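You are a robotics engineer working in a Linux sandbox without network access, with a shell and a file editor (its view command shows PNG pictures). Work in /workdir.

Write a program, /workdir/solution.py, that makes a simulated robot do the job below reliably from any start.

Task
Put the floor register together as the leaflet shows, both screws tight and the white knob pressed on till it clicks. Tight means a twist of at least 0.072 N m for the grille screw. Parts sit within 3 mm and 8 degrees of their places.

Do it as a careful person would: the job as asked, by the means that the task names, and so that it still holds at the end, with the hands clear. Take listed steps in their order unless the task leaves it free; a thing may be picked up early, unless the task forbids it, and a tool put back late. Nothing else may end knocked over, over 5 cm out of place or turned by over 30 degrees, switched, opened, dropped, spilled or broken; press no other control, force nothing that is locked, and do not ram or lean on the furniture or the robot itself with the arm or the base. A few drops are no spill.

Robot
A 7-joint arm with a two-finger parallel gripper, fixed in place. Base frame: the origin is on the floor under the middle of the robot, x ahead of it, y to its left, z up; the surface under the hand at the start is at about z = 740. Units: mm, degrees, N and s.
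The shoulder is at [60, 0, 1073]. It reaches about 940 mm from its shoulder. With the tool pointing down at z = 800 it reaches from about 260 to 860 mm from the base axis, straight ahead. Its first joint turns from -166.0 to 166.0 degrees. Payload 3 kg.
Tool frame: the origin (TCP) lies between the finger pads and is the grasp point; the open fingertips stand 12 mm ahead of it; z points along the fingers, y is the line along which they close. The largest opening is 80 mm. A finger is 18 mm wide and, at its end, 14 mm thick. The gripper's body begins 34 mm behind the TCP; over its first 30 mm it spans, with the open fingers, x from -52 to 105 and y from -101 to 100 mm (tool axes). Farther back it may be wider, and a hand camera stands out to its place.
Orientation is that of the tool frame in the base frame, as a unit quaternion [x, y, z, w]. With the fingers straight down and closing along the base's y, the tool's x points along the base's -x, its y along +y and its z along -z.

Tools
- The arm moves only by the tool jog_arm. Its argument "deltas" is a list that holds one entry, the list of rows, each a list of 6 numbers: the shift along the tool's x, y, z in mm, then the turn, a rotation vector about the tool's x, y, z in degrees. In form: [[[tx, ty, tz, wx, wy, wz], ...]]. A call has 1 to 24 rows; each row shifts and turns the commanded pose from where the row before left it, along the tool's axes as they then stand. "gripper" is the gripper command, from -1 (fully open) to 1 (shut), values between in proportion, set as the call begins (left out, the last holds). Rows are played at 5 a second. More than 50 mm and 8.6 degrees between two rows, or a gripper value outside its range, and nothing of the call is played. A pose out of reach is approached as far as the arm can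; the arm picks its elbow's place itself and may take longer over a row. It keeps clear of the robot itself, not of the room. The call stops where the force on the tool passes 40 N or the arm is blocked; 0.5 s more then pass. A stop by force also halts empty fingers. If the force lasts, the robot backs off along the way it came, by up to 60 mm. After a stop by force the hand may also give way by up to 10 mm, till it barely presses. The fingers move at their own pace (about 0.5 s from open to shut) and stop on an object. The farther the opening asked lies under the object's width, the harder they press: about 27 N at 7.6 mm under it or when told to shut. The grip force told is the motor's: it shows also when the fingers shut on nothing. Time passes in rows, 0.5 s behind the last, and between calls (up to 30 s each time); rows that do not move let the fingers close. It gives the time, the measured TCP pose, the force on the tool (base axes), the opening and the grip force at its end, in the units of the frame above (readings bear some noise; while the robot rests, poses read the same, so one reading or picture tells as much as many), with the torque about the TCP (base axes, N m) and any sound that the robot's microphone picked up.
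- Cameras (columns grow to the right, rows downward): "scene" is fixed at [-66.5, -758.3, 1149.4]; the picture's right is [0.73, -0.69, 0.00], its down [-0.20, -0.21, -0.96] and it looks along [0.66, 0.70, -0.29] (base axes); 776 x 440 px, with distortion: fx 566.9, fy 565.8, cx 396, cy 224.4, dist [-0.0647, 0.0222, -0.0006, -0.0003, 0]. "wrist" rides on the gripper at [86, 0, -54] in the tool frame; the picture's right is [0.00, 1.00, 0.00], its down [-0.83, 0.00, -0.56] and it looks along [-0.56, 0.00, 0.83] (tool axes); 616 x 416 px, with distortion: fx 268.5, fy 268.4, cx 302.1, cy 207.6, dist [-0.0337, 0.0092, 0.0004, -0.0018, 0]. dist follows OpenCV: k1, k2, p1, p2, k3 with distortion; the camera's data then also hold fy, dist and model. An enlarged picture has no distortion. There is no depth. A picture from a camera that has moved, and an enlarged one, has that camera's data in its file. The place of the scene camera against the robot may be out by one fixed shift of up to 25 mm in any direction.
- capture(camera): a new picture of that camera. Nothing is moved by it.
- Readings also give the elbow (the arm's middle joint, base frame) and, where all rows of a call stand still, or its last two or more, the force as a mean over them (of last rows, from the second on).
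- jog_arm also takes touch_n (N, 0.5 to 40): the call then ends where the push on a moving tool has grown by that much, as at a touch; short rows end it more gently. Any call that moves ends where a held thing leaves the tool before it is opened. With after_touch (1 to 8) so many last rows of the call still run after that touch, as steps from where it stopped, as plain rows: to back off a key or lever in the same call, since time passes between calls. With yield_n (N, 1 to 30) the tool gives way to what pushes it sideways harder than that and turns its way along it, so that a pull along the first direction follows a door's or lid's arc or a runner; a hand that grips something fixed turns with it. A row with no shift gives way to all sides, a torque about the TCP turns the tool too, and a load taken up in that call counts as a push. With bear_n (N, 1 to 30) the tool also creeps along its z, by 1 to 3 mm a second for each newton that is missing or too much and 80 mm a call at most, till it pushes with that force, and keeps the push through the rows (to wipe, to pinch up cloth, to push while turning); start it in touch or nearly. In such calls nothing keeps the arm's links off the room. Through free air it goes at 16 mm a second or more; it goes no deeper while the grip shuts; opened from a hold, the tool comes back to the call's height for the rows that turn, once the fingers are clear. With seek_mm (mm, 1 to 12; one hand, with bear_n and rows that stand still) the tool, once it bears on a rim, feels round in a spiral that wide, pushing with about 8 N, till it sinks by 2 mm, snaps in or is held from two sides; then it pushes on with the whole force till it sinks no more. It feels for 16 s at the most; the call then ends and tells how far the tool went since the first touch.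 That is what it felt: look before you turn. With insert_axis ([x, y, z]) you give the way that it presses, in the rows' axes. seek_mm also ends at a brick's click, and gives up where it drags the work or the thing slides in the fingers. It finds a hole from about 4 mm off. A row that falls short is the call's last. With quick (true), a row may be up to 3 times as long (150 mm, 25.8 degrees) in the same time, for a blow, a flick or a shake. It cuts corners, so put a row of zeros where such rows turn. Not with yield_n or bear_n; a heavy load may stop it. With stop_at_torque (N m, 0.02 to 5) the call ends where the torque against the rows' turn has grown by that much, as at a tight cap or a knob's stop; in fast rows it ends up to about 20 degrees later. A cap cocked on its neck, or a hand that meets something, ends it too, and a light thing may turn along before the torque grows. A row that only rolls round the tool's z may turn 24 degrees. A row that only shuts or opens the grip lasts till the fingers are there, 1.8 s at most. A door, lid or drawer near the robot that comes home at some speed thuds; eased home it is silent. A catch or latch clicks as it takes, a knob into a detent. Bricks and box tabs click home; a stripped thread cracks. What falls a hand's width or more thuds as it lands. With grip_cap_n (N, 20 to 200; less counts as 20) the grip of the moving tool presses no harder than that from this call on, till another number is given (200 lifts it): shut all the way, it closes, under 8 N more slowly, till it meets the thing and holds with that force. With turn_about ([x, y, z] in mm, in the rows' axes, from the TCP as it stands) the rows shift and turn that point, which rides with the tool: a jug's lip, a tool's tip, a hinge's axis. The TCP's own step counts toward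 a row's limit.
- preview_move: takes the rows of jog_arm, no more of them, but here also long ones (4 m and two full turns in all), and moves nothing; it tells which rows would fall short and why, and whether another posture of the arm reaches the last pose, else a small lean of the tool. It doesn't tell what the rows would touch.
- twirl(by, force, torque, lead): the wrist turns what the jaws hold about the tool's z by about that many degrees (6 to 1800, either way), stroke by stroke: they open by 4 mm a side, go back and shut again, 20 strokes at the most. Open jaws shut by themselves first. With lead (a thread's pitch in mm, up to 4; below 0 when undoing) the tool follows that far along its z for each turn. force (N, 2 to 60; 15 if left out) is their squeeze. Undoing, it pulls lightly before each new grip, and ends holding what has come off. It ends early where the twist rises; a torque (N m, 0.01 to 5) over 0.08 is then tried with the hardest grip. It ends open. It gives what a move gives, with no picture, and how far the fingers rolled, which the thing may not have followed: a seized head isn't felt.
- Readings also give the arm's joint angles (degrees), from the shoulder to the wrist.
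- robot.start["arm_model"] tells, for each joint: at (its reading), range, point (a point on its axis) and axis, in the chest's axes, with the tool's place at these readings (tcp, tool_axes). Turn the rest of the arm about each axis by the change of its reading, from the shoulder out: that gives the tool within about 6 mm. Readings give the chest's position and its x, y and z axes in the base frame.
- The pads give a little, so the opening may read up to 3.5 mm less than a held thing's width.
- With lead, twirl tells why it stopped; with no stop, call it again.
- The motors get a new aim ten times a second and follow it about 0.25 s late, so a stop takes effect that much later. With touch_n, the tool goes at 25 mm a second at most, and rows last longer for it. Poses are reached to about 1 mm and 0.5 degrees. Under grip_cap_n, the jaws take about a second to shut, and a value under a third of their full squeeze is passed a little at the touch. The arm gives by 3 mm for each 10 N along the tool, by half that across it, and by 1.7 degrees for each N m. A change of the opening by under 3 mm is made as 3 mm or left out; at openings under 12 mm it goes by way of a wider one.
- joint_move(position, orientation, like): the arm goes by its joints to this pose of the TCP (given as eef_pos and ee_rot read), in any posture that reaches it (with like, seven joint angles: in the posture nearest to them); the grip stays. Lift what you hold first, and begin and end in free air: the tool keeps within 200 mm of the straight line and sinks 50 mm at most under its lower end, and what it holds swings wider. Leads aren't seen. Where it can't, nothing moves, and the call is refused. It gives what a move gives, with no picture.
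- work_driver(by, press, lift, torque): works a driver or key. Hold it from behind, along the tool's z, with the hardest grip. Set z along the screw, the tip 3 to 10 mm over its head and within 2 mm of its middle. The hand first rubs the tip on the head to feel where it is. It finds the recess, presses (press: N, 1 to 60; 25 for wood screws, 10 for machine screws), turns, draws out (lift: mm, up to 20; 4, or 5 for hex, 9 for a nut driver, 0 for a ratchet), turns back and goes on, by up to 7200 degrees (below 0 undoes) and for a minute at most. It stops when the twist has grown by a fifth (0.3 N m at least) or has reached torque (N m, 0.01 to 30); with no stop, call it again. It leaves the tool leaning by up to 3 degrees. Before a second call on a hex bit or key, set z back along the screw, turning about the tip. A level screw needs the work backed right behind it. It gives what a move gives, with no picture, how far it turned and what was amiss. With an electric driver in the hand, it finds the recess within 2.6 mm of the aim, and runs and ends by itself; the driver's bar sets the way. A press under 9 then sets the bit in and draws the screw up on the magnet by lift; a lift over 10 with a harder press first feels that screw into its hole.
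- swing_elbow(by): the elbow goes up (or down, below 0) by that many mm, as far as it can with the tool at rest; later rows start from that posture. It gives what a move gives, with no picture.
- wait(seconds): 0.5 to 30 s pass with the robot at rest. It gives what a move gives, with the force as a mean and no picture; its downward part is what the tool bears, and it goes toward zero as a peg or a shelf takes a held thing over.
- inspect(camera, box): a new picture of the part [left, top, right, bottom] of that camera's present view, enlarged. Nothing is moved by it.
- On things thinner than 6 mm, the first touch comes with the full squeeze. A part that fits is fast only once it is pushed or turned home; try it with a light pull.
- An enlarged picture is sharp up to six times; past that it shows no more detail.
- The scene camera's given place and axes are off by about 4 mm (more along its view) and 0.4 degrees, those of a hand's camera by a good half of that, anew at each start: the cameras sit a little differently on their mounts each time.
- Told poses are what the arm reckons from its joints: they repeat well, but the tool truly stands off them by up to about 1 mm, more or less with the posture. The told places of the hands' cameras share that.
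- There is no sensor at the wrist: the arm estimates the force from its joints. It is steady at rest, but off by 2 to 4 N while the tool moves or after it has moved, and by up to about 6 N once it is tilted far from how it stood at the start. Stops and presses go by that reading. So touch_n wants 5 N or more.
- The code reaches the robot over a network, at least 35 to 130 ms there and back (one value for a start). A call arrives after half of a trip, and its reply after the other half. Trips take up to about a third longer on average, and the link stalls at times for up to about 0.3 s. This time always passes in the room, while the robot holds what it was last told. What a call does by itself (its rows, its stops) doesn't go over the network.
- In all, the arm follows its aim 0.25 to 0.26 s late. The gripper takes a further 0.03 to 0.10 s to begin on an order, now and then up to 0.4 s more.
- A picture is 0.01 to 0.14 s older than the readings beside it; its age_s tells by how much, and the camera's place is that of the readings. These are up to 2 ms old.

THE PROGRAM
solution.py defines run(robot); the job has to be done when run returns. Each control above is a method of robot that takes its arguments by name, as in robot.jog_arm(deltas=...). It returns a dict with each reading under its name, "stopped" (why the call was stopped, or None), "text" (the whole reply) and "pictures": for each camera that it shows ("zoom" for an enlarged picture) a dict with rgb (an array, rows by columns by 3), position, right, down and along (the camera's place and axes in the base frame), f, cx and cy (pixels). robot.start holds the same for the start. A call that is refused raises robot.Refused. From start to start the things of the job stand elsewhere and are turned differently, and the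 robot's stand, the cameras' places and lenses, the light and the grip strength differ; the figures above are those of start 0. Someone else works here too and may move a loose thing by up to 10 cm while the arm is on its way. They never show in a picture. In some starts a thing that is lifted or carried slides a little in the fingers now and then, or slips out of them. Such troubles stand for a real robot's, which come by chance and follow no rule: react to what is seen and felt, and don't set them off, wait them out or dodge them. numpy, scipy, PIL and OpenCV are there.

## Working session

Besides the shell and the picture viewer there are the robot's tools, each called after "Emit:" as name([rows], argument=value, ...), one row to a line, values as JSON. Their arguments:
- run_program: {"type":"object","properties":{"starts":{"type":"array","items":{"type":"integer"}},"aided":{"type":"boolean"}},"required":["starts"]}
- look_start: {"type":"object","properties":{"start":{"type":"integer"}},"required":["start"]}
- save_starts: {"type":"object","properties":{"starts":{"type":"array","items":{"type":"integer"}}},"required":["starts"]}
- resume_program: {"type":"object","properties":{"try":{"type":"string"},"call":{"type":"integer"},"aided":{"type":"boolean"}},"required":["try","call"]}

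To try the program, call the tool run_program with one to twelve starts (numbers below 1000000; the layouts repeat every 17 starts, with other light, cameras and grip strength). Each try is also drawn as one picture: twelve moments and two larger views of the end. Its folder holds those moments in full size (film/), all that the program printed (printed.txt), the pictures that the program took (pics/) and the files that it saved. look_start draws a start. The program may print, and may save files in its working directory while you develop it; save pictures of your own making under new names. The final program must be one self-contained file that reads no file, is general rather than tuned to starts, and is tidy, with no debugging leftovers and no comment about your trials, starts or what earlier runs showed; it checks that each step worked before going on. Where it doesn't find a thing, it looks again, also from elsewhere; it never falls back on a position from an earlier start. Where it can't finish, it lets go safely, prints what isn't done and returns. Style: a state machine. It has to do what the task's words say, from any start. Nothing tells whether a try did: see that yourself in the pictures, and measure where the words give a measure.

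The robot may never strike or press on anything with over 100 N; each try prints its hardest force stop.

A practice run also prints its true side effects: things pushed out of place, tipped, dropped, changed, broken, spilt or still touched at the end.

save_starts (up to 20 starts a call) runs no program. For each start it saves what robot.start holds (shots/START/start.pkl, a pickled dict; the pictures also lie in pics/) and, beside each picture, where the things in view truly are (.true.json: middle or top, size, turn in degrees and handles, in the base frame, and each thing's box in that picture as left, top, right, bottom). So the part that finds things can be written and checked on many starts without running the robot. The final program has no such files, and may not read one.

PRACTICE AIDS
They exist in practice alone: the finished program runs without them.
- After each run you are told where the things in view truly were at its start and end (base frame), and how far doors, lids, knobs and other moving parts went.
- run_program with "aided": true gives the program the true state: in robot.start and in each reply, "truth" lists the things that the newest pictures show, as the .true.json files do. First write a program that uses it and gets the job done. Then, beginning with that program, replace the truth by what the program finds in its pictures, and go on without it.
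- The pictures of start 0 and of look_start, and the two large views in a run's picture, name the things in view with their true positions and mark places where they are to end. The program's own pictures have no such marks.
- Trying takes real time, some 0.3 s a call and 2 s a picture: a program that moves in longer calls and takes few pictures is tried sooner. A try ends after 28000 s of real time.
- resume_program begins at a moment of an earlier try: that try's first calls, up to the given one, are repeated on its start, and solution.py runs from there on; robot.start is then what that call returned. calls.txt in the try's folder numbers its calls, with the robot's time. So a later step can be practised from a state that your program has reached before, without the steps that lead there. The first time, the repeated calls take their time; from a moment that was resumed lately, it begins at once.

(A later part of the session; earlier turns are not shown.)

```bash
cd /workdir && cat dev/p0_base.py dev/p1_vision.py
```

```text
"""Assembles a floor register: louvers, tie bar, grille, two screws and the slide knob.

All lengths are mm and all angles degrees. Poses are 4x4 matrices; a part's pose has its origin
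under the part's middle and x along the register's length.
"""
import collections
import functools
import itertools
import math
from typing import NamedTuple

import cv2
import numpy as np
from scipy.spatial.transform import Rotation

TABLE = 740.0
UP = np.array([0.0, 0.0, 1.0])


class Trouble(Exception):
    """A step went wrong in a way that a fresh look may mend."""


# ---------------------------------------------------------------- geometry

def unit(v):
    v = np.asarray(v, float)
    return v / np.maximum(np.linalg.norm(v, axis=-1, keepdims=True), 1e-9)


def wrap(angle, period=360.0):
    return (angle + period / 2) % period - period / 2


def turn(vector):
    """Rotation matrix of a rotation vector."""
    return cv2.Rodrigues(np.radians(np.asarray(vector, float)))[0]


def turn_vector(rot):
    return Rotation.from_matrix(rot).as_rotvec(degrees=True)


def turn_z(angle):
    return turn([0, 0, angle])


def turn_onto(a, b):
    """The shortest rotation that takes direction a to direction b."""
    a, b = unit(a), unit(b)
    axis = np.cross(a, b)
    if np.linalg.norm(axis) < 1e-8:
        axis = np.cross(a, [0.6, 0.8, 0.0])
    return turn(unit(axis) * angle_between(a, b))


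def angle_between(a, b):
    return math.degrees(math.acos(np.clip(unit(a) @ unit(b), -1, 1)))


def heading(v):
    return math.degrees(math.atan2(v[1], v[0]))


def make_pose(position, rot=None):
    pose = np.eye(4)
    pose[:3, 3] = position
    if rot is not None:
        pose[:3, :3] = rot
    return pose


def flat_pose(x, y, yaw, z=TABLE):
    return make_pose([x, y, z], turn_z(yaw))


def inverse(pose):
    return make_pose(-pose[:3, :3].T @ pose[:3, 3], pose[:3, :3].T)


def apply(pose, points):
    return np.asarray(points, float) @ pose[:3, :3].T + pose[:3, 3]


def shifted(pose, shift):
    return make_pose(pose[:3, 3] + shift, pose[:3, :3])


def raised(pose, height):
    return shifted(pose, height * UP)


def nudged(pose, step):
    """The pose after a shift and a turn, both in its own axes."""
    return pose @ make_pose(step[:3], turn(step[3:6]))


def offset(pose, other):
    """The step that nudges pose to other."""
    relative = inverse(pose) @ other
    return np.r_[relative[:3, 3], turn_vector(relative[:3, :3])]


def yaw_of(pose):
    return heading(pose[:3, 0])


def meeting(rays, near):
    """The point nearest to all (origin, direction) rays; near settles what they leave open."""
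    across = [np.eye(3) - np.outer(ray, ray) for _, ray in rays]
    return np.linalg.solve(sum(across) + 1e-3 * np.eye(3),
                           sum(a @ eye for a, (eye, _) in zip(across, rays)) + 1e-3 * near)


def hand_down(yaw, tilt=0.0, roll=0.0):
    """Fingers down, the camera looking toward yaw; tilt lifts the fingers that way."""
    return turn_z(yaw) @ turn([0, -tilt, 0]) @ turn([roll, 0, 0]) @ np.diag([-1.0, 1.0, -1.0])


def hand_yaw(pose):
    """The hand's yaw, unwrapped as the last joint reaches it."""
    middle = heading(pose[:3, 3]) + 45
    return middle + wrap(heading(pose[:3, 1]) - 90 - middle)


# ---------------------------------------------------------------- seeing

def box(x, y, z):
    """Corners of a box; each argument is a range, or a half width about zero."""
    spans = [s if isinstance(s, tuple) else (-s, s) for s in (x, y, z)]
    return np.array([[a, b, c] for a in spans[0] for b in spans[1] for c in spans[2]], float)


def drum(axis, profile, middle=(0, 0, 0), sides=24):
    """Corners of a round convex solid along an axis (0 to 2), from (place, radius) pairs."""
    angles = np.linspace(0, 2 * np.pi, sides, endpoint=False)
    rings = [np.stack([np.full(sides, float(at)), r * np.cos(angles), r * np.sin(angles)], 1)
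             for at, r in profile]
    return np.roll(np.concatenate(rings), axis, 1) + middle


def sample(image, pixels):
    pixels = np.asarray(pixels, np.float32)
    grid = pixels.reshape(len(pixels), -1, 2)
    return cv2.remap(image, grid, None, cv2.INTER_LINEAR,
                     borderMode=cv2.BORDER_REPLICATE).reshape(pixels.shape[:-1])


def depth_in(polygon, pixels):
    """How far pixels lie inside a convex polygon; below zero outside."""
    sides = unit(np.roll(polygon, -1, 0) - polygon)
    away = pixels[:, None] - polygon
    return (sides[:, 0] * away[..., 1] - sides[:, 1] * away[..., 0]).min(1)


class Lens:
    """A camera at a pose whose axes are right, down and along."""

    def __init__(self, shot, pose):
        self.pose = pose
        self.focal = np.array([shot["f"], shot.get("fy", shot["f"])], float)
        self.centre = np.array([shot["cx"], shot["cy"]], float) - 0.5
        self.bend = np.array(shot.get("dist", np.zeros(5)), float)
        self.size = np.array(shot["rgb"].shape[1::-1])

    @property
    def eye(self):
        return self.pose[:3, 3]

    def bent(self, flat):
        k1, k2, p1, p2, k3 = self.bend
        x, y = flat[..., 0], flat[..., 1]
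        r2 = np.minimum(x * x + y * y, 4.0)
        swell = 1 + r2 * (k1 + r2 * (k2 + r2 * k3))
        return np.stack([x * swell + 2 * p1 * x * y + p2 * (r2 + 2 * x * x),
                         y * swell + 2 * p2 * x * y + p1 * (r2 + 2 * y * y)], -1)

    def flatten(self, points):
        local = apply(inverse(self.pose), points)
        return local[..., :2] / np.maximum(local[..., 2:], 1.0)

    def project(self, points):
        return self.bent(self.flatten(points)) * self.focal + self.centre

    def ray(self, pixel):
        seen = flat = (np.asarray(pixel, float) - self.centre) / self.focal
        for _ in range(5):
            flat = flat + seen - self.bent(flat)
        return unit(self.pose[:3, :3] @ np.r_[flat, 1.0])

    def on_level(self, pixel, z):
        ray = self.ray(pixel)
        return self.eye + ray * (z - self.eye[2]) / ray[2]

    def shows(self, pixels, margin=3):
        return np.all((pixels > margin) & (pixels < self.size - 1 - margin), -1)

    def pixels_per_mm(self, point):
        return self.focal[0] / max(apply(inverse(self.pose), point)[2], 20.0)


class Picture(Lens):
    """A picture, with maps ("tones") in each of which one material is near 1 and wood near 0."""

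    # Weights of the red-to-green and green-to-blue hues, and the lowest level.
    TONES = {"copper": (4.0, 0.0, -0.2), "red": (1.8, -1.3, -0.2), "brass": (-2.2, 2.0, -0.2),
             "pale": (-1.5, -4.5, -0.5), "paper": (-3.0, -9.0, 0.0), "sallow": (1.5, 4.5, -0.2)}

    def __init__(self, shot, pose, tint=(0.0, 0.0), hiders=()):
        super().__init__(shot, pose)
        self.logs = np.log(cv2.GaussianBlur(shot["rgb"].astype(np.float32), (0, 0), 0.7) + 6)
        self.tint = tint
        self.hiders = list(hiders)
        self.tones = {}

    def hues(self):
        return self.logs[..., 0] - self.logs[..., 1], self.logs[..., 1] - self.logs[..., 2]

    def tone(self, name):
        if name not in self.tones:
            if name in ("dark", "steel", "bright"):
                light = np.exp(self.logs).mean(2)
                level = (1 - light / np.percentile(light, 80)) * (-2.5 if name == "bright" else 1.2)
                level = np.clip(level, -0.4, 1.2)
            elif name == "shade":
                level = -1.2 * self.logs.mean(2)
            else:
                *weights, lowest = self.TONES[name]
                level = np.clip(sum(weight * (hue - base) for weight, hue, base
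                                    in zip(weights, self.hues(), self.tint)), lowest, 1.2)
                if name == "pale":
                    level = np.minimum(level, np.maximum(2 * (0.75 - self.tone("dark")), -0.1))
            self.tones[name] = level.astype(np.float32)
        return self.tones[name]

    def speck(self, tone, point, reach, areas):
        """The middle pixel of the patch of a tone, of such an area, that is nearest the point."""
        scale = self.pixels_per_mm(point)
        patches = cv2.GaussianBlur(self.tone(tone), (0, 0), 0.4 * scale) * self.free_mask([]) > 0.7
        _, _, stats, middles = cv2.connectedComponentsWithStats(patches.astype(np.uint8))
        found = [(np.linalg.norm(middle - self.project(point)) / scale, tuple(middle))
                 for middle, area in zip(middles[1:], stats[1:, cv2.CC_STAT_AREA] / scale ** 2)
                 if areas[0] < area < areas[1]]
        return np.array(min(found)[1]) if found and min(found)[0] < reach else None

    def hull(self, points):
        flat = self.flatten(points)
        order = cv2.convexHull(flat.astype(np.float32), returnPoints=False)[:, 0]
        return flat[order], order

    def hidden(self, points, solids, margin):
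        """Which points fall within so many pixels of the solids' images."""
        flat = self.flatten(points)
        hidden = np.zeros(len(flat), bool)
        for solid in solids:
            hidden |= depth_in(self.hull(solid)[0], flat) > -margin / self.focal[0]
        return hidden

    def free_mask(self, hiders):
        mask = np.ones(self.size[::-1], np.float32)
        for solid in self.hiders + list(hiders):
            ring = solid[self.hull(solid)[1]]
            corners = self.project(np.linspace(ring, np.roll(ring, -1, 0), 6, axis=1))
            cv2.fillPoly(mask, [np.clip(corners, -9000, 9000).reshape(-1, 2).astype(np.int32)], 0.0)
        return mask


class Shape:
    """A part as convex solids, each with its tone (None where a solid only hides others)."""

    def __init__(self, *solids, sharp=None):
        self.solids = solids
        self.sharp = sharp
        self.corners = np.concatenate([corners for _, corners in solids])
        self.middle = (self.corners.min(0) + self.corners.max(0)) / 2

    def placed(self, pose):
        return [apply(pose, corners) for _, corners in self.solids]

    def outline(self, picture, pose, hiders):
        """Per tone: points of the visible outline (part's axes), their pixels and normals."""
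        placed = self.placed(pose)
        for index, (tone, corners) in enumerate(self.solids):
            if tone is None:
                continue
            ring = corners[picture.hull(placed[index])[1]]
            ring = np.r_[ring, ring[:1]]
            lengths = np.linalg.norm(np.diff(picture.flatten(apply(pose, ring)), axis=0), axis=1)
            run = np.r_[0, np.cumsum(np.minimum(lengths * picture.focal[0], 1500))]
            marks = np.arange(1.0, run[-1] - 0.3, max(3.0, run[-1] / 400))
            if len(marks) < 4:
                continue
            points, ahead = (np.stack([np.interp(at, run, ring[:, k]) for k in range(3)], 1)
                             for at in (marks, marks + 0.2))
            world = apply(pose, points)
            pixels = picture.project(world)
            along = unit(picture.project(apply(pose, ahead)) - pixels)
            keep = picture.shows(pixels) & ~picture.hidden(world, picture.hiders + hiders, 3)
            keep &= ~picture.hidden(world, placed[:index] + placed[index + 1:], 1)
            if self.sharp:
                keep &= self.sharp(points)
            if keep.any():
                yield tone, points[keep], pixels[keep], along[keep, ::-1] * [1, -1]


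def find_edges(tone, pixels, normals, reach, blur):
    """Along each normal: where the tone falls most, and by how much."""
    pitch = max(0.5, blur / 2)
    span = int(math.ceil(reach / pitch))
    steps = np.arange(-span - 4, span + 5) * pitch
    levels = sample(tone, pixels[:, None] + steps[:, None] * normals[:, None])
    falls = (levels[:, 1:-5] + levels[:, 2:-4] - levels[:, 4:-2] - levels[:, 5:-1]) / 2
    steps = steps[3:-3]
    best = 1 + np.argmax((falls * (1 - 0.4 * (steps / steps[-1]) ** 2))[:, 1:-1], 1)
    before, peak, after = (falls[np.arange(len(falls)), best + k] for k in (-1, 0, 1))
    nudge = np.clip((after - before) / np.maximum(2 * (2 * peak - before - after), 1e-6), -1, 1)
    return steps[best] + nudge * pitch, peak


class Fit(NamedTuple):
    pose: np.ndarray
    score: float
    count: int


def fit_shape(shape, pictures, guess, spread, reach, hiders=(), slack=0.4):
    """Moves a shape until its outline lies on the pictures' edges.

    spread tells how far each of the six coordinates may be off the guess (0: not at all), reach
    how far the edges are sought. The score is the share of the outline that meets an edge.
    """
    spread = np.array(spread, float)
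    free = np.flatnonzero(spread)
    step = np.zeros(6)
    met = np.zeros(0)
    for share in (1, 1, 0.6, 0.4, 0.25, 0.15, 0, 0):
        pose = nudged(guess, step)
        probes = [nudged(guess, step + 0.01 * np.eye(6)[k]) for k in free]
        rows = []
        for picture in pictures:
            scale = picture.pixels_per_mm(apply(pose, shape.middle))
            close = max(1.0, slack * scale)
            near = max(2 * close, share * reach * scale)
            for tone, points, pixels, normals in shape.outline(picture, pose, list(hiders)):
                gaps, falls = find_edges(picture.tone(tone), pixels, normals, near,
                                         max(near / 6, min(close, 2.0)))
                slopes = [((picture.project(apply(probe, points)) - pixels) * normals).sum(1) * 100
                          for probe in probes]
                rows.append(np.column_stack([gaps / close, falls, np.full(len(gaps), near / close)]
                                            + [slope / close for slope in slopes]))
        if not rows:
            return Fit(guess, 0.0, 0)
        rows = np.concatenate(rows)
        gaps, falls, near, slopes = rows[:, 0], rows[:, 1], rows[:, 2], rows[:, 3:]
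        trust = np.clip(falls / 0.3 - 0.2, 0, 1) * 200 / max(len(gaps), 50)
        change = np.zeros(len(free))
        for width in (0.6, 0.4, 0.25, 0.25):
            weights = trust / (1 + ((gaps - slopes @ change) / (near * width)) ** 2) ** 2
            stiff = spread[free] ** -2
            change = np.linalg.solve((slopes.T * weights) @ slopes + np.diag(stiff),
                                     slopes.T @ (weights * gaps) - stiff * step[free])
        step[free] += change
        met = (np.abs(gaps - slopes @ change) < 1) & (falls > 0.12)
    return Fit(nudged(guess, step), float(met.mean()), len(met))


def best_fit(fits):
    return max(fits, key=lambda fit: fit.score, default=Fit(None, 0.0, 0))


class Plan:
    """Pictures laid flat on a level rectangle: area is a pose, half its half sizes."""

    def __init__(self, pictures, area, half, pitch, hiders=()):
        self.pictures, self.area, self.pitch = pictures, area, pitch
        axes = [np.arange(-h, h + pitch / 2, pitch) for h in half]
        self.grid = apply(area, np.stack(np.meshgrid(*axes, [0.0]), -1)[:, :, 0])
        self.pixels = [picture.project(self.grid) for picture in pictures]
        self.weights = np.array([
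            (sample(picture.free_mask(hiders), pixels) > 0.99) * picture.shows(pixels, 1)
            * unit(picture.eye - self.grid)[..., 2] ** 4 * picture.pixels_per_mm(area[:3, 3])
            for picture, pixels in zip(pictures, self.pixels)])
        self.seen = self.weights.max(0) > 0

    def lay(self, images):
        layers = np.array([sample(image, pixels) for image, pixels in zip(images, self.pixels)])
        return np.take_along_axis(layers, self.weights.argmax(0)[None], 0)[0] * self.seen

    def stencil(self, solids, yaw, band):
        """A kernel: the mean inside the solids less that in a band (a width or a solid) by them."""
        sided = not np.isscalar(band)
        flats = [(corners @ turn_z(yaw).T)[:, :2] / self.pitch for corners in solids + [band] * sided]
        half = (np.abs(np.concatenate(flats)).max(0) + (0 if sided else band / self.pitch)).astype(int) + 2
        masks = np.zeros((len(flats), *(2 * half[::-1] + 1)), np.uint8)
        for mask, flat in zip(masks, flats):
            cv2.fillConvexPoly(mask, cv2.convexHull(((flat + half) * 8).astype(np.int32)), 1, shift=3)
        inside = masks[:len(solids)].max(0)
        gap = cv2.distanceTransform(1 - inside, cv2.DIST_L2, 3) * self.pitch
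        around = masks[-1] if sided else (gap > self.pitch) & (gap <= self.pitch + band)
        return (inside / inside.sum() - around / around.sum()).astype(np.float32)

    def search(self, shape, yaws, band, apart, most, least):
        """The best matches of a shape lying flat, as (pose of the level, score)."""
        names = sorted({tone for tone, _ in shape.solids if tone})
        tones = {name: np.clip(self.lay([p.tone(name) for p in self.pictures]), -0.3, 1)
                 for name in names}
        best = np.full(self.seen.shape, -1.0, np.float32)
        best_yaw = np.zeros(self.seen.shape)
        for yaw in yaws:
            score = np.min([
                cv2.filter2D(tones[name], -1, borderType=cv2.BORDER_CONSTANT, kernel=self.stencil(
                    [corners for tone, corners in shape.solids if tone == name], yaw, band))
                for name in names], 0)
            best_yaw[score > best] = yaw
            best = np.maximum(best, score)
        matches = []
        while len(matches) < most and best.max() > least:
            row, column = np.unravel_index(best.argmax(), best.shape)
            pose = flat_pose(*self.grid[row, column, :2], yaw_of(self.area) + best_yaw[row, column])
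            matches.append((pose, float(best[row, column])))
            cv2.ellipse(best, (int(column), int(row)), (np.ones(2) * apart / self.pitch).astype(int),
                        best_yaw[row, column], 0, 360, -1.0, -1)
        return matches
```

```bash
cd /workdir && cat dev/p2_parts.py
```

```text
# ---------------------------------------------------------------- the parts

def both_sides(tone, corners, axis):
    return (tone, corners), (tone, corners * np.where(np.arange(3) == axis, -1, 1))


RIM_HEIGHT = 56.0
FRAME = Shape(("dark", box(153, 55, (0, 55.2))), ("dark", box(173, 14, (53, 55.2))),
              sharp=lambda points: points[:, 2] > 52.5)
FRAME_WALLS = Shape(*both_sides("dark", box(153, (46, 55), (0, RIM_HEIGHT)), 1),
                    *both_sides("dark", box((145, 153), 55, (0, RIM_HEIGHT)), 0))
LOUVER = Shape(("brass", drum(1, [(-51, 2.6), (51, 2.6)], (-17.1, 0, 2.5))),
               ("pale", box((-15, 20), 44.2, (0, 1.2))), (None, box(8.5, 6.5, (0, 21))))
ROD = Shape(("brass", drum(1, [(-51, 2.6), (51, 2.6)])))
BAR = Shape(("red", box(138, 2, (1, 19))), ("red", box(7.5, 2, (18, 42.7))),
            ("red", box(2.5, 2, (42, 54))))
BAR_BACK = Shape(*BAR.solids, sharp=lambda points: points[:, 2] > 17)
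STEM = Shape(("red", box(3, 2, (42, 53))), sharp=lambda points: points[:, 2] > 44)
GRILLE = Shape(*both_sides("copper", box(174.5, (47, 68.8), (7, 11)), 1),
               *both_sides("copper", box(146, (47, 50), (2, 11)), 1),
               *both_sides("copper", box((143.8, 174.5), 68.8, (7, 11)), 0),
               *both_sides("copper", box(31, (4.1, 11), (8, 11)), 1),
               *both_sides("copper", box((30, 146), 5.3, (6.5, 11)), 0),
               *both_sides("copper", box((30.2, 34), 47, (7, 11)), 0))
GRILLE_RIM = Shape(("copper", box(174.3, 68.7, (7, 11))))
KNOB = Shape(("pale", drum(2, [(15.5, 9.3), (18, 8.3)])))
KNOB_BODY = Shape(("pale", drum(2, [(0, 9.5), (15.5, 9.3), (18, 8.3)])))
# A screw's origin is the middle of its head; x runs toward its tip.
SCREW = Shape(("brass", drum(0, [(-2, 3.5), (-0.8, 4.4), (2, 4.4)])),
              ("brass", drum(0, [(2, 2.3), (16.9, 2.3), (18, 1.7)])))
HEAD = Shape(SCREW.solids[0])
HOLE = Shape(("shade", drum(2, [(-0.55, 3.0), (-0.5, 3.0)])))
SCREW_LIE = (0, 0, 4.4, 0, 9, 0)
# The driver's origin is the point of its axis where it is gripped; x runs toward its tip.
DRIVER = Shape(("brass", drum(0, [(-25, 5.1), (-22, 12.2), (-17, 16), (-10, 16.2)])),
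               ("dark", drum(0, [(-10, 16.2), (27, 16.5), (53.5, 11.6)])),
               ("brass", drum(0, [(53.5, 11.6), (71, 12.8), (76, 10)])),
               ("steel", drum(0, [(76, 2.7), (173.5, 2.7), (178.5, 0.8)])))
DRIVER_CAPS = Shape(DRIVER.solids[0], DRIVER.solids[2],
                    sharp=lambda points: np.abs(points[:, 0] - 22) > 32.5)
BIT = Shape((None, drum(0, [(-100, 2.7), (-16, 2.7)])),
            ("shade", drum(0, [(-15, 2.8), (-7.5, 2.8), (0, 0.4)])))
TIPS = {"screw": 18.0, "driver": 178.5}
BLOCK = Shape(("sallow", box(45, 18, (0, 19))))
LEAFLET = Shape(("pale", np.array([[x, y, z] for x in (-210, 210)
                                   for y, z in ((0, 0), (133, 265), (193, 0))], float)))
LEAFLET_FOOT = Shape(("paper", box(210, (3, 15), 0)))


def fingertips(width):
    """The rounded ends of both fingers, in the tool's axes."""
    side = [(8.5, -9), (8.5, 8), (7.6, 11.1), (5.6, 12.3), (3, 12.5)]
    tip = np.array([[s * x, y, z] for x, z in side for s in (1, -1)
                    for y in (width / 2, width / 2 + 11)])
    return [tip, tip * [1, -1, 1]]


def finger_solids(width):
    """All of the fingers that can hide something from the wrist camera."""
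    pad = box(9, (width / 2, width / 2 + 15), (-10, 12.5))
    shank = box(11, (width / 2, width / 2 + 27), (-36, -9))
    return [solid * [1, side, 1] for solid in (pad, shank) for side in (1, -1)]


def skin(corners, pitch):
    """Points all over the faces of a box."""
    low, high = corners.min(0), corners.max(0)
    counts = np.ceil((high - low) / pitch).astype(int) + 1
    shares = np.stack(np.meshgrid(*[np.linspace(0, 1, n) for n in counts]), -1).reshape(-1, 3)
    return low + shares[np.any((shares == 0) | (shares == 1), 1)] * (high - low)


@functools.lru_cache(maxsize=None)
def hand_skin(width):
    """Points over the fingers, the gripper's body, its plug, the camera and the wrist."""
    inner = width / 2
    finger = np.concatenate([skin(box(6, (inner, inner + 14), (9, 12.5)), 4),
                             skin(box(8.5, (inner, inner + 14), (-9, 10)), 4),
                             skin(box(10, (inner + 2, inner + 19), (-20, -9)), 6),
                             skin(box(11, (inner + 2, inner + 27), (-34, -20)), 7)])
    return np.concatenate([finger, finger * [1, -1, 1],
                           skin(box(22, 101, (-48, -34)), 8), skin(box(27, 101, (-68, -48)), 12),
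                           skin(box(32, 101, (-130, -68)), 16),
                           skin(box((-52, -32), 20, (-95, -46)), 10),
                           skin(box((68, 108), 20, (-80, -37)), 10),
                           skin(box((32, 70), 20, (-90, -55)), 14),
                           skin(box(55, 55, (-290, -130)), 28)])


# The room that each kind of thing takes, as boxes in its own axes.
BULK = {
    "frame": [box(153, 55, (0, RIM_HEIGHT)), box(173, 14, (0, RIM_HEIGHT)),
              box(115, 75, (0, 12)), box(175, 30, (0, 12))],
    "leaflet": [box(212, (-2, 120), (0, 300))],
    "wall": [box((-900, -585), (30, 200), (0, 1200))],
    "grille": [box(175, 69, (0, 11))],
    "tie bar": [box(138, 2, (0, 20)), box(8, 2, (0, 54))],
    "stand": [box(122, 20, (0, 18))],
    "driver": [box((-24, 81), 17, 17), box((81, 180), 4, 4)],
    "louver": [box(20, 51, (0, 6)), box(8, 6, (0, 21))],
    "knob": [box(10, 10, (0, 18))],
    "block": [box(46, 19, (0, 19))],
    "screw": [box((-2, 18), 4.5, 4.5)],
    "head": [box(5, 5, (0, 9))],
}
LEAFLET_LEAN = make_pose([0, 0, 0], turn([-26.7, 0, 0]))
```

```bash
cd /workdir && cat dev/p3_arm.py
```

```text
# ---------------------------------------------------------------- arm and camera

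def way(start, goal, step, turn_step=8.0):
    """Poses from start to goal; the hand turns the way that its last joint allows."""
    swing = hand_yaw(goal) - hand_yaw(start)
    if np.linalg.norm(offset(start, goal)[3:]) < 30:
        swing = wrap(swing)
    lean = turn_vector(start[:3, :3].T @ turn_z(-swing) @ goal[:3, :3])
    shift = goal[:3, 3] - start[:3, 3]
    count = math.ceil(max(np.linalg.norm(shift) / step, math.hypot(swing, np.linalg.norm(lean))
                          * (1.4 if abs(swing) > 5 < np.linalg.norm(lean) else 1) / turn_step, 0.5))
    return [make_pose(start[:3, 3] + shift * share,
                      turn_z(swing * share) @ start[:3, :3] @ turn(lean * share))
            for share in np.arange(1, count + 1) / count]


class Arm:
    """Moves the tool. pose is where it stands, aim where it was last sent."""

    def __init__(self, robot):
        self.robot = robot
        self.take(robot.start)
        self.aim = self.pose
        self.wrist_range = robot.start["arm_model"]["range"][6]
        chest = np.array(robot.start["chest position"], float)
        self.shoulder = chest + robot.start["arm_model"]["point"][1] @ np.array(
            robot.start["chest axes"], float)

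    def take(self, reply):
        self.reply = reply
        self.pose = make_pose(reply["eef_pos"], Rotation.from_quat(reply["ee_rot"]).as_matrix())
        self.width = float(reply["grip_width"])

    @property
    def height(self):
        return self.pose[2, 3] - TABLE

    def strain(self, pose):
        """0 for a pose that is easy to reach; above 1 for one that is likely out of reach."""
        fingers = pose[:3, 2]
        back = self.shoulder - (pose[:3, 3] - 207 * fingers)
        back -= 88 * unit(back - (back @ fingers) * fingers)
        stretch = np.linalg.norm(back)
        twist = abs(hand_yaw(pose) - heading(pose[:3, 3]) - 45)
        slope = math.acos(min(1, (stretch ** 2 + 48200) / (786 * stretch))) + math.asin(back[2] / stretch)
        bend = math.degrees(slope + math.atan2(-fingers[:2] @ unit(back[:2]), -fingers[2]))
        return max(0, (stretch - 670) / 40, (300 - stretch) / 70, (twist - 130) / 34, (bend - 98) / 25)

    def reaches(self, goal, start=None):
        poses = [self.aim] + [pose for pose in (start, goal) if pose is not None]
        path = poses[:1] + [pose for a, b in zip(poses, poses[1:]) for pose in way(a, b, 300, 50)]
        rows = [offset(a, b).tolist() for a, b in zip(path, path[1:])]
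        return "every row is in reach" in self.robot.preview_move(deltas=[rows])["text"]

    def play(self, poses, **options):
        """Runs through the poses and tells why it stopped early, or None."""
        for first in range(0, len(poses), 24):
            chunk = [self.aim] + poses[first:first + 24]
            rows = [offset(a, b).tolist() for a, b in zip(chunk, chunk[1:])]
            self.take(self.robot.jog_arm(deltas=[rows], **options))
            self.aim = chunk[-1]
            if self.reply["stopped"]:
                self.aim = self.pose
                return self.reply["stopped"]
        return None

    def rest(self, seconds=0.5):
        self.take(self.robot.wait(seconds=seconds))

    def go(self, *goals, step=40.0, turn_step=8.0, **options):
        """Through free air to the goals, one after the other."""
        poses = [self.aim]
        for goal in goals:
            poses += way(poses[-1], goal, step, turn_step)
        stopped = self.play(poses[1:] + poses[-1:] * 2, **options)
        if stopped:
            raise Trouble(f"the arm stopped: {stopped}")
        miss = offset(self.pose, self.aim)
        if np.linalg.norm(miss[:3]) > 5 or np.linalg.norm(miss[3:]) > 2.5:
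            self.aim = self.pose
            if np.linalg.norm(miss[:3]) > 15 or np.linalg.norm(miss[3:]) > 5:
                raise Trouble("the arm did not reach its pose")

    def settle(self, goal, within=(0.7, 0.5, 0.8), tries=4, **options):
        """Goes to a near goal and corrects until the readings agree with it."""
        self.go(goal, step=10, **options)
        for _ in range(tries):
            miss = offset(self.pose, goal)
            if np.all(np.abs(miss[:3]) < within) and np.linalg.norm(miss[3:]) < 0.4:
                break
            self.go(nudged(self.aim, miss), step=10)

    def feel(self, shift, force=8.0, step=1.5):
        """Moves by shift unless the tool meets something; tells whether it did."""
        stopped = self.play(way(self.aim, shifted(self.aim, shift), step), touch_n=force)
        if stopped and self.slipped():
            raise Trouble(f"the arm stopped: {stopped}")
        return bool(stopped)

    def slipped(self):
        return "left the tool" in str(self.reply["stopped"])

    def do(self, control, **options):
        """Runs a control that moves the arm by itself, and gives what it told."""
        self.take(getattr(self.robot, control)(**options))
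        self.aim = self.pose
        return self.reply["text"]

    def unwind(self):
        """Rolls the hand until its last joint is well clear of its stops."""
        excess = self.reply["joint angles"][6] - np.mean(self.wrist_range)
        roll = np.clip(excess, -100, 100) - excess
        self.play([nudged(self.aim, [0, 0, 0, 0, 0, roll * share])
                   for share in (0.2, 0.4, 0.6, 0.8, 1, 1, 1)])

    def rise(self, height, step=12.0):
        self.go(raised(self.aim, height), step=step)

    def grip(self, width):
        self.play([self.aim] * 3, gripper=float(np.clip(1 - width / 40, -1, 1)))
        return self.width


class Camera:
    """The wrist camera. mount is its pose in the tool's axes."""

    def __init__(self, robot, arm):
        self.robot, self.arm = robot, arm
        self.shot = robot.start["pictures"]["wrist"]
        self.mount = inverse(arm.pose) @ self.told_pose(self.shot)
        self.roll = np.eye(3)
        self.tint = (0.0, 0.0)

    @staticmethod
    def told_pose(shot):
        axes = np.stack([shot["right"], shot["down"], shot["along"]], 1)
        return make_pose(shot["position"], Rotation.from_matrix(axes).as_matrix())

    def shoot(self, points):
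        """The whole view, or an enlarged part of it that holds the points."""
        if points is not None:
            lens = Lens(self.shot, self.arm.pose @ self.mount)
            pixels = np.clip(lens.project(points), 0, lens.size)
            low, high = pixels.min(0), pixels.max(0)
            size = lens.size * max(1 / 6, np.max((high - low) / lens.size))
            corner = np.clip((low + high - size) / 2, 0, lens.size - size)
            if size[0] < 0.9 * lens.size[0]:
                window = [int(v) for v in np.r_[corner, corner + size]]
                return self.robot.inspect(camera="wrist", box=window), "zoom"
        return self.robot.capture(camera="wrist"), "wrist"

    def take(self, points=None):
        self.arm.rest()
        reply, name = self.shoot(points)
        shot, hand = reply["pictures"][name], self.arm.pose
        pose = make_pose(apply(hand, self.mount[:3, 3]), self.told_pose(shot)[:3, :3] @ self.roll)
        return Picture(shot, pose, self.tint,
                       [apply(hand, solid) for solid in finger_solids(self.arm.width)])

    def calibrate(self):
        """Finds the camera's place on the hand from the open fingertips."""
        width, mount = self.arm.width, self.mount
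        picture = self.take(apply(self.arm.pose, box(14, width / 2 + 12, (-9, 17))))
        picture.pose, picture.hiders = np.eye(4), []

        def near_pads(points):
            points = apply(mount, points)
            return (np.abs(points[:, 1]) < width / 2 + 8) & (points[:, 2] > -6)

        tips = Shape(*[("dark", apply(inverse(mount), tip)) for tip in fingertips(width)],
                     sharp=near_pads)
        fit = fit_shape(tips, [picture], np.eye(4), (3, 3, 4, 0, 0, 0.3), 4, slack=0.25)
        if fit.score > 0.7:
            self.mount = mount @ inverse(fit.pose)
            self.roll = self.roll @ fit.pose[:3, :3].T
        return fit.score > 0.7

    def vantage(self, target, distance, yaw, elevation):
        """The hand's pose from which the camera looks at the target."""
        ahead = angle_between(self.mount[:3, 2], UP)
        rot = hand_down(yaw, 90 - ahead - elevation)
        return make_pose(target - rot @ (self.mount[:3, 3] + distance * self.mount[:3, 2]), rot)


# ---------------------------------------------------------------- the bench

class Thing:
    def __init__(self, kind, pose):
        self.kind, self.pose = kind, pose

    @property
    def place(self):
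        return self.pose[:3, 3]

    def boxes(self):
        pose = self.pose @ LEAFLET_LEAN if self.kind == "leaflet" else self.pose
        return [(pose, corners) for corners in BULK[self.kind]]

    def solids(self, margin=0.0):
        return [apply(pose, corners + margin * np.sign(corners - corners.mean(0)))
                for pose, corners in self.boxes()]

    def distance(self, points):
        """The least distance of the points from this thing; below zero inside it."""
        least = np.inf
        for pose, corners in self.boxes():
            beyond = np.abs(apply(inverse(pose), points) - corners.mean(0)) - np.ptp(corners, axis=0) / 2
            gaps = np.linalg.norm(np.maximum(beyond, 0), axis=-1) + np.minimum(beyond.max(-1), 0)
            least = min(least, float(np.min(gaps)))
        return least


class Bench:
    """What is known to stand on the table. pose lies under the frame, y away from the robot."""

    def __init__(self, pose):
        self.pose = pose
        self.things = [Thing("wall", pose)]

    def at(self, x, y, z=0.0):
        return apply(self.pose, [x, y, z])

    def all(self, kind):
        return [thing for thing in self.things if thing.kind == kind]

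    def add(self, kind, pose):
        self.things.append(Thing(kind, pose))
        return self.things[-1]

    def forget(self, *things):
        self.things = [thing for thing in self.things if thing not in things]

    def hiders(self, but=(), margin=0.0):
        return [solid for thing in self.things if thing not in but and thing.kind != "wall"
                for solid in thing.solids(margin)]

    def level_under(self, point):
        """The height of the surface that a small thing at this point rests on."""
        level = TABLE
        for solid in self.hiders(self.all("screw")):
            outline = cv2.convexHull(solid[:, :2].astype(np.float32))[:, 0]
            if solid[:, 2].max() < point[2] - 1 and depth_in(outline, point[None, :2])[0] > -3:
                level = max(level, solid[:, 2].max())
        return level

    def room(self, hand, width, but=(), load=(), spare=0.0):
        """The free room round the hand and its load, 60 at most; spare shortens the fingers."""
        local = hand_skin(2 * math.ceil(width / 2))
        points = apply(hand, local)
        fingers = local[:, 2] > -15
        points[fingers, 2] += spare
        room = min(60.0, points[~fingers, 2].min() - TABLE)
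        if len(load):
            points = np.r_[points, apply(hand, load)]
            room = min(room, points[:, 2].min() - TABLE)
        for thing in self.things:
            near = np.linalg.norm(thing.place[:2] - hand[:2, 3]) < 420
            if thing not in but and (near or thing.kind in ("wall", "leaflet")):
                top = max(solid[:, 2].max() for solid in thing.solids())
                low = points[points[:, 2] < top + room]
                if len(low):
                    room = min(room, thing.distance(low))
        return room
```

```bash
cd /workdir && cat dev/p4_job.py
```

```text
# ---------------------------------------------------------------- finding and handling things

class Sought(NamedTuple):
    """How a kind of thing is sought: by which mark at which level, and how it lies from there."""
    shape: Shape
    mark: Shape
    level: float
    yaws: range
    apart: tuple
    least: float
    lies: tuple = ((0, 0, 0, 0, 0, 0),)


SOUGHT = {
    "grille": Sought(GRILLE, GRILLE, 11, range(0, 180, 2), (250, 100), 0.35),
    "tie bar": Sought(BAR, BAR, 22, range(0, 180, 2), (250, 30), 0.25, ((0, 0, 5, 0, 0, 0),)),
    "driver": Sought(DRIVER_CAPS, DRIVER, 16, range(0, 360, 3), (40, 40), 0.12, ((0, 0, 16.2, 0, 1.8, 0),)),
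    "louver": Sought(LOUVER, ROD, 3, range(0, 180, 3), (15, 90), 0.2,
                     ((17.1, 0, 0, 0, 0, 0), (-17.1, 0, 0, 0, 0, 180))),
    "knob": Sought(KNOB, KNOB, 17, range(1), (30, 30), 0.2),
    "block": Sought(BLOCK, BLOCK, 15, range(0, 180, 6), (70, 40), 0.18),
}
FLAT = (8, 8, 0, 0, 0, 8)
TIP_REACH = 12.5


class Hands:
    """Looking, moving, picking up and putting down; the job's steps build on these."""

    def __init__(self, robot):
        self.robot = robot
        self.arm = Arm(robot)
        self.camera = Camera(robot, self.arm)
        self.bench = None
        self.calibrated = False
        self.held = None
        self.home, self.widths = None, None

    # -- moving

    def load(self):
        """Points over the held thing, in the tool's axes."""
        if self.held is None:
            return ()
        return apply(self.held.pose, np.concatenate([skin(b, 10) for b in BULK[self.held.kind]]))

    def travel(self, goal, width=None):
        """Up, across and down to the goal, at the lowest level with room to spare."""
        arm, load = self.arm, self.load()
        start, opening = arm.aim, max(arm.width, width or 0)
        if self.bench.room(goal, opening, load=load) < -1:
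            raise Trouble("no room for the hand")
        best, most = None, -np.inf
        for level in (0, 110, 150, 200, 270, 350, 430):
            ends = [raised(pose, max(0, TABLE + level - pose[2, 3])) for pose in (start, goal)]
            rooms = [self.bench.room(pose, opening, load=load)
                     for pose in ends[:1] + way(*ends, 40, 15)]
            spare = min(rooms) - (20 if level else min(20, rooms[0] - 1, rooms[-1] - 1))
            if min(rooms) > 3 and spare > most:
                best, most = ends, spare
            if most >= 0:
                break
        if best is None:
            raise Trouble("no free way for the hand")
        options = {} if width is None else {"gripper": 1 - width / 40}
        arm.go(*best, goal, step=40 if self.held is None else 28, **options)

    def cheapest(self, offers, but=(), least_room=1.5, spare=0.0):
        """Of (cost, pose, opening, ...) offers, the best for cost, free room and easy reach."""
        best, least = None, np.inf
        for offer in sorted(offers, key=lambda offer: offer[0]):
            strain = self.arm.strain(offer[1])
            cost = offer[0] + 6 * strain ** 2
            if strain < 1.15 and cost < least:
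                room = self.bench.room(offer[1], offer[2], but, spare=spare)
                cost += 0.06 * max(0, 12 - room) ** 2
                if room >= least_room and cost < least:
                    best, least = (cost,) + offer[1:], cost
        return best

    def free_spots(self):
        spots = [self.bench.at(x, y) for x in range(-440, 441, 55) for y in range(-200, 101, 50)]
        return [spot for spot in spots
                if min(thing.distance(spot[None]) for thing in self.bench.things) > 50]

    # -- looking

    def face(self, target, distance, yaw=None, elevation=80, width=None):
        """Takes the camera to look at the target from about that side."""
        yaw = heading(target) if yaw is None else yaw
        offers = [(abs(aside) / 20 + lower / 8 + (farther - 1) * 8,
                   self.camera.vantage(target, distance * farther, yaw + aside, elevation - lower),
                   max(self.arm.width, width or 0))
                  for aside in (0, 20, -20, 45, -45, 90, -90, 180)
                  for lower in (0, 10, 20) for farther in (1, 1.3, 1.7)]
        best = self.cheapest([offer for offer in offers if self.arm.strain(offer[1]) < 0.8],
                             least_room=20)
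        if best is None:
            raise Trouble("no place to look from")
        self.travel(best[1], width)

    def snap(self, target, span):
        """An enlarged picture that reaches span to either side of the target."""
        lens = self.arm.pose @ self.camera.mount
        return self.camera.take(target + box(span, 0.6 * span, 0) @ lens[:3, :3].T)

    def view(self, target, distance, yaw=None, elevation=80, span=None, width=None):
        self.face(target, distance, yaw, elevation, width)
        return self.camera.take() if span is None else self.snap(target, span)

    def close_up(self, shape, pose, margin):
        """A picture of a shape from where the hand stands."""
        around = box(*[(low - margin, high + margin) for low, high
                       in zip(shape.corners.min(0), shape.corners.max(0))])
        return self.camera.take(apply(pose, around))

    def lookouts(self, again):
        """Takes the camera over each part of the table in turn, the nearest first."""
        spots = [(-300, -120), (-420, 120), (0, 0), (400, 120), (300, -120)] if again else [
            (-370, -30), (0, 20), (370, -30)]
        while spots:
            spot = min(spots, key=lambda s: np.linalg.norm(self.bench.at(*s) - self.arm.pose[:3, 3]))
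            spots.remove(spot)
            self.face(self.bench.at(*spot), 400 if again else 440,
                      yaw_of(self.bench.pose) + (110 if again else 90), 85, width=4)
            yield spot

    def survey(self, again=False):
        """Pictures of the whole table, and in them the loose things that are not known yet."""
        bench = self.bench
        pictures = [self.camera.take() for _ in self.lookouts(again)]
        self.find_leaflet(pictures)
        for kind, count in self.wanted().items():
            if len(bench.all(kind)) < count:
                self.find(kind, count, pictures)

    def wanted(self):
        raise NotImplementedError

    def find_leaflet(self, pictures):
        bench = self.bench
        known = bench.all("leaflet")
        plan = Plan(pictures, nudged(bench.pose, [0, 210, 0, 0, 0, 0]), (480, 135), 3,
                    bench.hiders(known))
        fits = [fit_shape(LEAFLET, pictures, pose, (40, 15, 0, 0, 0, 5), 40, slack=2)
                for pose, _ in plan.search(LEAFLET_FOOT, range(-36, 37), box(210, (-45, -4), 0),
                                           (400, 35), 5, 0.1)]
        best = best_fit(fits)
        if best.score > 0.35:
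            bench.forget(*known)
            bench.add("leaflet", best.pose)
        elif not known:
            raise Trouble("the leaflet is not in sight")

    def find(self, kind, count, pictures):
        sought, bench = SOUGHT[kind], self.bench
        hiders = bench.hiders([t for t in bench.things if t.kind in ("stand", "screw")], 1)
        plan = Plan(pictures, nudged(bench.pose, [-10, 10, sought.level, 0, 0, 0]), (565, 285), 2,
                    hiders)
        matches = plan.search(sought.mark, sought.yaws, 7, sought.apart, count + 3, sought.least)
        fits = [fit_shape(sought.shape, pictures, nudged(pose, lie), FLAT, 8, hiders, 1.2)
                for pose, _ in matches for lie in sought.lies]
        for fit in sorted(fits, key=lambda fit: -fit.score):
            body = apply(fit.pose, skin(BULK[kind][0], 8))
            fresh = all(thing.distance(body) > 0 for thing in bench.all(kind))
            if fresh and fit.score > 0.45 and len(bench.all(kind)) < count:
                bench.add(kind, fit.pose)

    def need(self, kind):
        """The known things of a kind; looks for them, twice if need be, where there is none."""
        for again in (False, True):
            if not self.bench.all(kind):
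                self.survey(again)
        if not self.bench.all(kind):
            raise Trouble(f"no {kind} in sight")
        return self.bench.all(kind)

    def refit(self, thing, shape, pictures, spread=FLAT, reach=8, least=0.55):
        """Corrects a thing's pose from nearer pictures; forgets it if it is no longer there."""
        hiders = self.bench.hiders([thing] + self.bench.all("stand") + self.bench.all("louver"))
        fit = fit_shape(shape, pictures, thing.pose, spread, reach, hiders)
        if fit.score < least:
            self.bench.forget(thing)
            raise Trouble(f"the {thing.kind} is not where it was")
        thing.pose = fit.pose

    def check_hold(self, shape, picture, spread, reach=6, least=0.5, about=0.0):
        """Measures how the held thing sits in the fingers; spread holds at x = about."""
        hand, pivot = self.arm.pose, make_pose([about, 0, 0])
        shape = Shape(*[(tone, corners - [about, 0, 0]) for tone, corners in shape.solids])
        guess = hand @ self.held.pose @ pivot
        fit = best_fit(fit_shape(shape, [picture], raised(guess, -sag), spread, near)
                       for sag, near in ((0, 1.5), (2.5, 1.5), (5, 1.5), (0, reach)))
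        if fit.score < least:
            raise Trouble(f"the {self.held.kind} does not sit in the fingers as it should")
        self.held.pose = inverse(hand) @ fit.pose @ inverse(pivot)

    # -- picking up and putting down

    def take_hold(self, thing, grasp, widths):
        """From above the grasp: down, shut, and check that the opening lies within widths."""
        arm = self.arm
        above = arm.aim[2, 3] - grasp[2, 3]
        arm.go(raised(grasp, above), step=15)
        if arm.feel(-(above - 3) * UP, 10, step=5):
            arm.rise(30)
            self.bench.forget(thing)
            raise Trouble(f"something is in the way of the {thing.kind}")
        arm.settle(grasp, (1.0, 0.8, 0.8), 2, touch_n=12)
        self.shut_on(thing, widths)

    def shut_on(self, thing, widths):
        arm = self.arm
        opening = arm.width
        self.bench.forget(thing)
        if not widths[0] < arm.grip(0) < widths[1]:
            arm.grip(opening)
            arm.rise(60)
            raise Trouble(f"the fingers missed the {thing.kind}")
        self.held = Thing(thing.kind, inverse(arm.pose) @ thing.pose)
        self.home, self.widths = thing.pose, widths

    def centre_hold(self):
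        """The jaws have squared and centred the held thing's flat sides."""
        rot = self.held.pose[:3, :3]
        self.held.pose = make_pose(self.held.pose[:3, 3] * [1, 0, 1],
                                   turn_onto(rot[:, 1], [0, np.sign(rot[1, 1]), 0]) @ rot)

    def hand_for(self, pose):
        """The hand's pose that brings the held thing to this pose."""
        return pose @ inverse(self.held.pose)

    def tip(self):
        """Where the tip of the held screw or driver is."""
        return apply(self.arm.pose @ self.held.pose, [TIPS[self.held.kind], 0, 0])

    def tip_is_at(self, point, direction):
        """A touch has shown that, along this direction, the tip is level with the point."""
        shift = direction * ((point - self.tip()) @ direction)
        self.held.pose = shifted(self.held.pose, shift @ self.arm.pose[:3, :3])

    def upright(self, tip, yaw):
        """The hand that holds the screw or driver plumb, with its tip at that point."""
        hold = self.held.pose
        rot = turn_onto(hand_down(yaw) @ hold[:3, 0], -UP) @ hand_down(yaw)
        return make_pose(tip - rot @ apply(hold, [TIPS[self.held.kind], 0, 0]), rot)

    def slant(self):
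        """By how much the held screw or driver points off the fingers' line, toward the camera."""
        return math.degrees(math.atan2(self.held.pose[0, 0], self.held.pose[2, 0]))

    def propped(self, tip, yaw, lean, tilt):
        """The hand, so tilted, with the held thing's tip at a point and its shaft leaning so."""
        pivot = tip - TIPS[self.held.kind] * hand_down(yaw, lean)[:, 2]
        return make_pose(pivot - hand_down(yaw, tilt) @ self.held.place, hand_down(yaw, tilt))

    def swivelled(self, slant):
        """The held thing has been swung in the fingers to this slant."""
        self.held.pose = make_pose(self.held.place,
                                   turn([0, slant - self.slant(), 0]) @ self.held.pose[:3, :3])

    def put_down(self, pose):
        """Lowers the held thing to about this pose until it rests there, and lets go."""
        kind = self.held.kind
        self.travel(raised(self.hand_for(pose), 25))
        self.arm.go(raised(self.arm.aim, -13), step=8)
        self.arm.feel(-20 * UP, 6)
        thing = self.bench.add(kind, self.arm.pose @ self.held.pose)
        self.let_go(self.arm.width + 12, 50)
        return thing

    def let_go(self, width, height):
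        self.arm.grip(width)
        self.held = None
        self.arm.rise(min(height, 15), step=5)
        self.arm.rise(height - min(height, 15), step=25)
```

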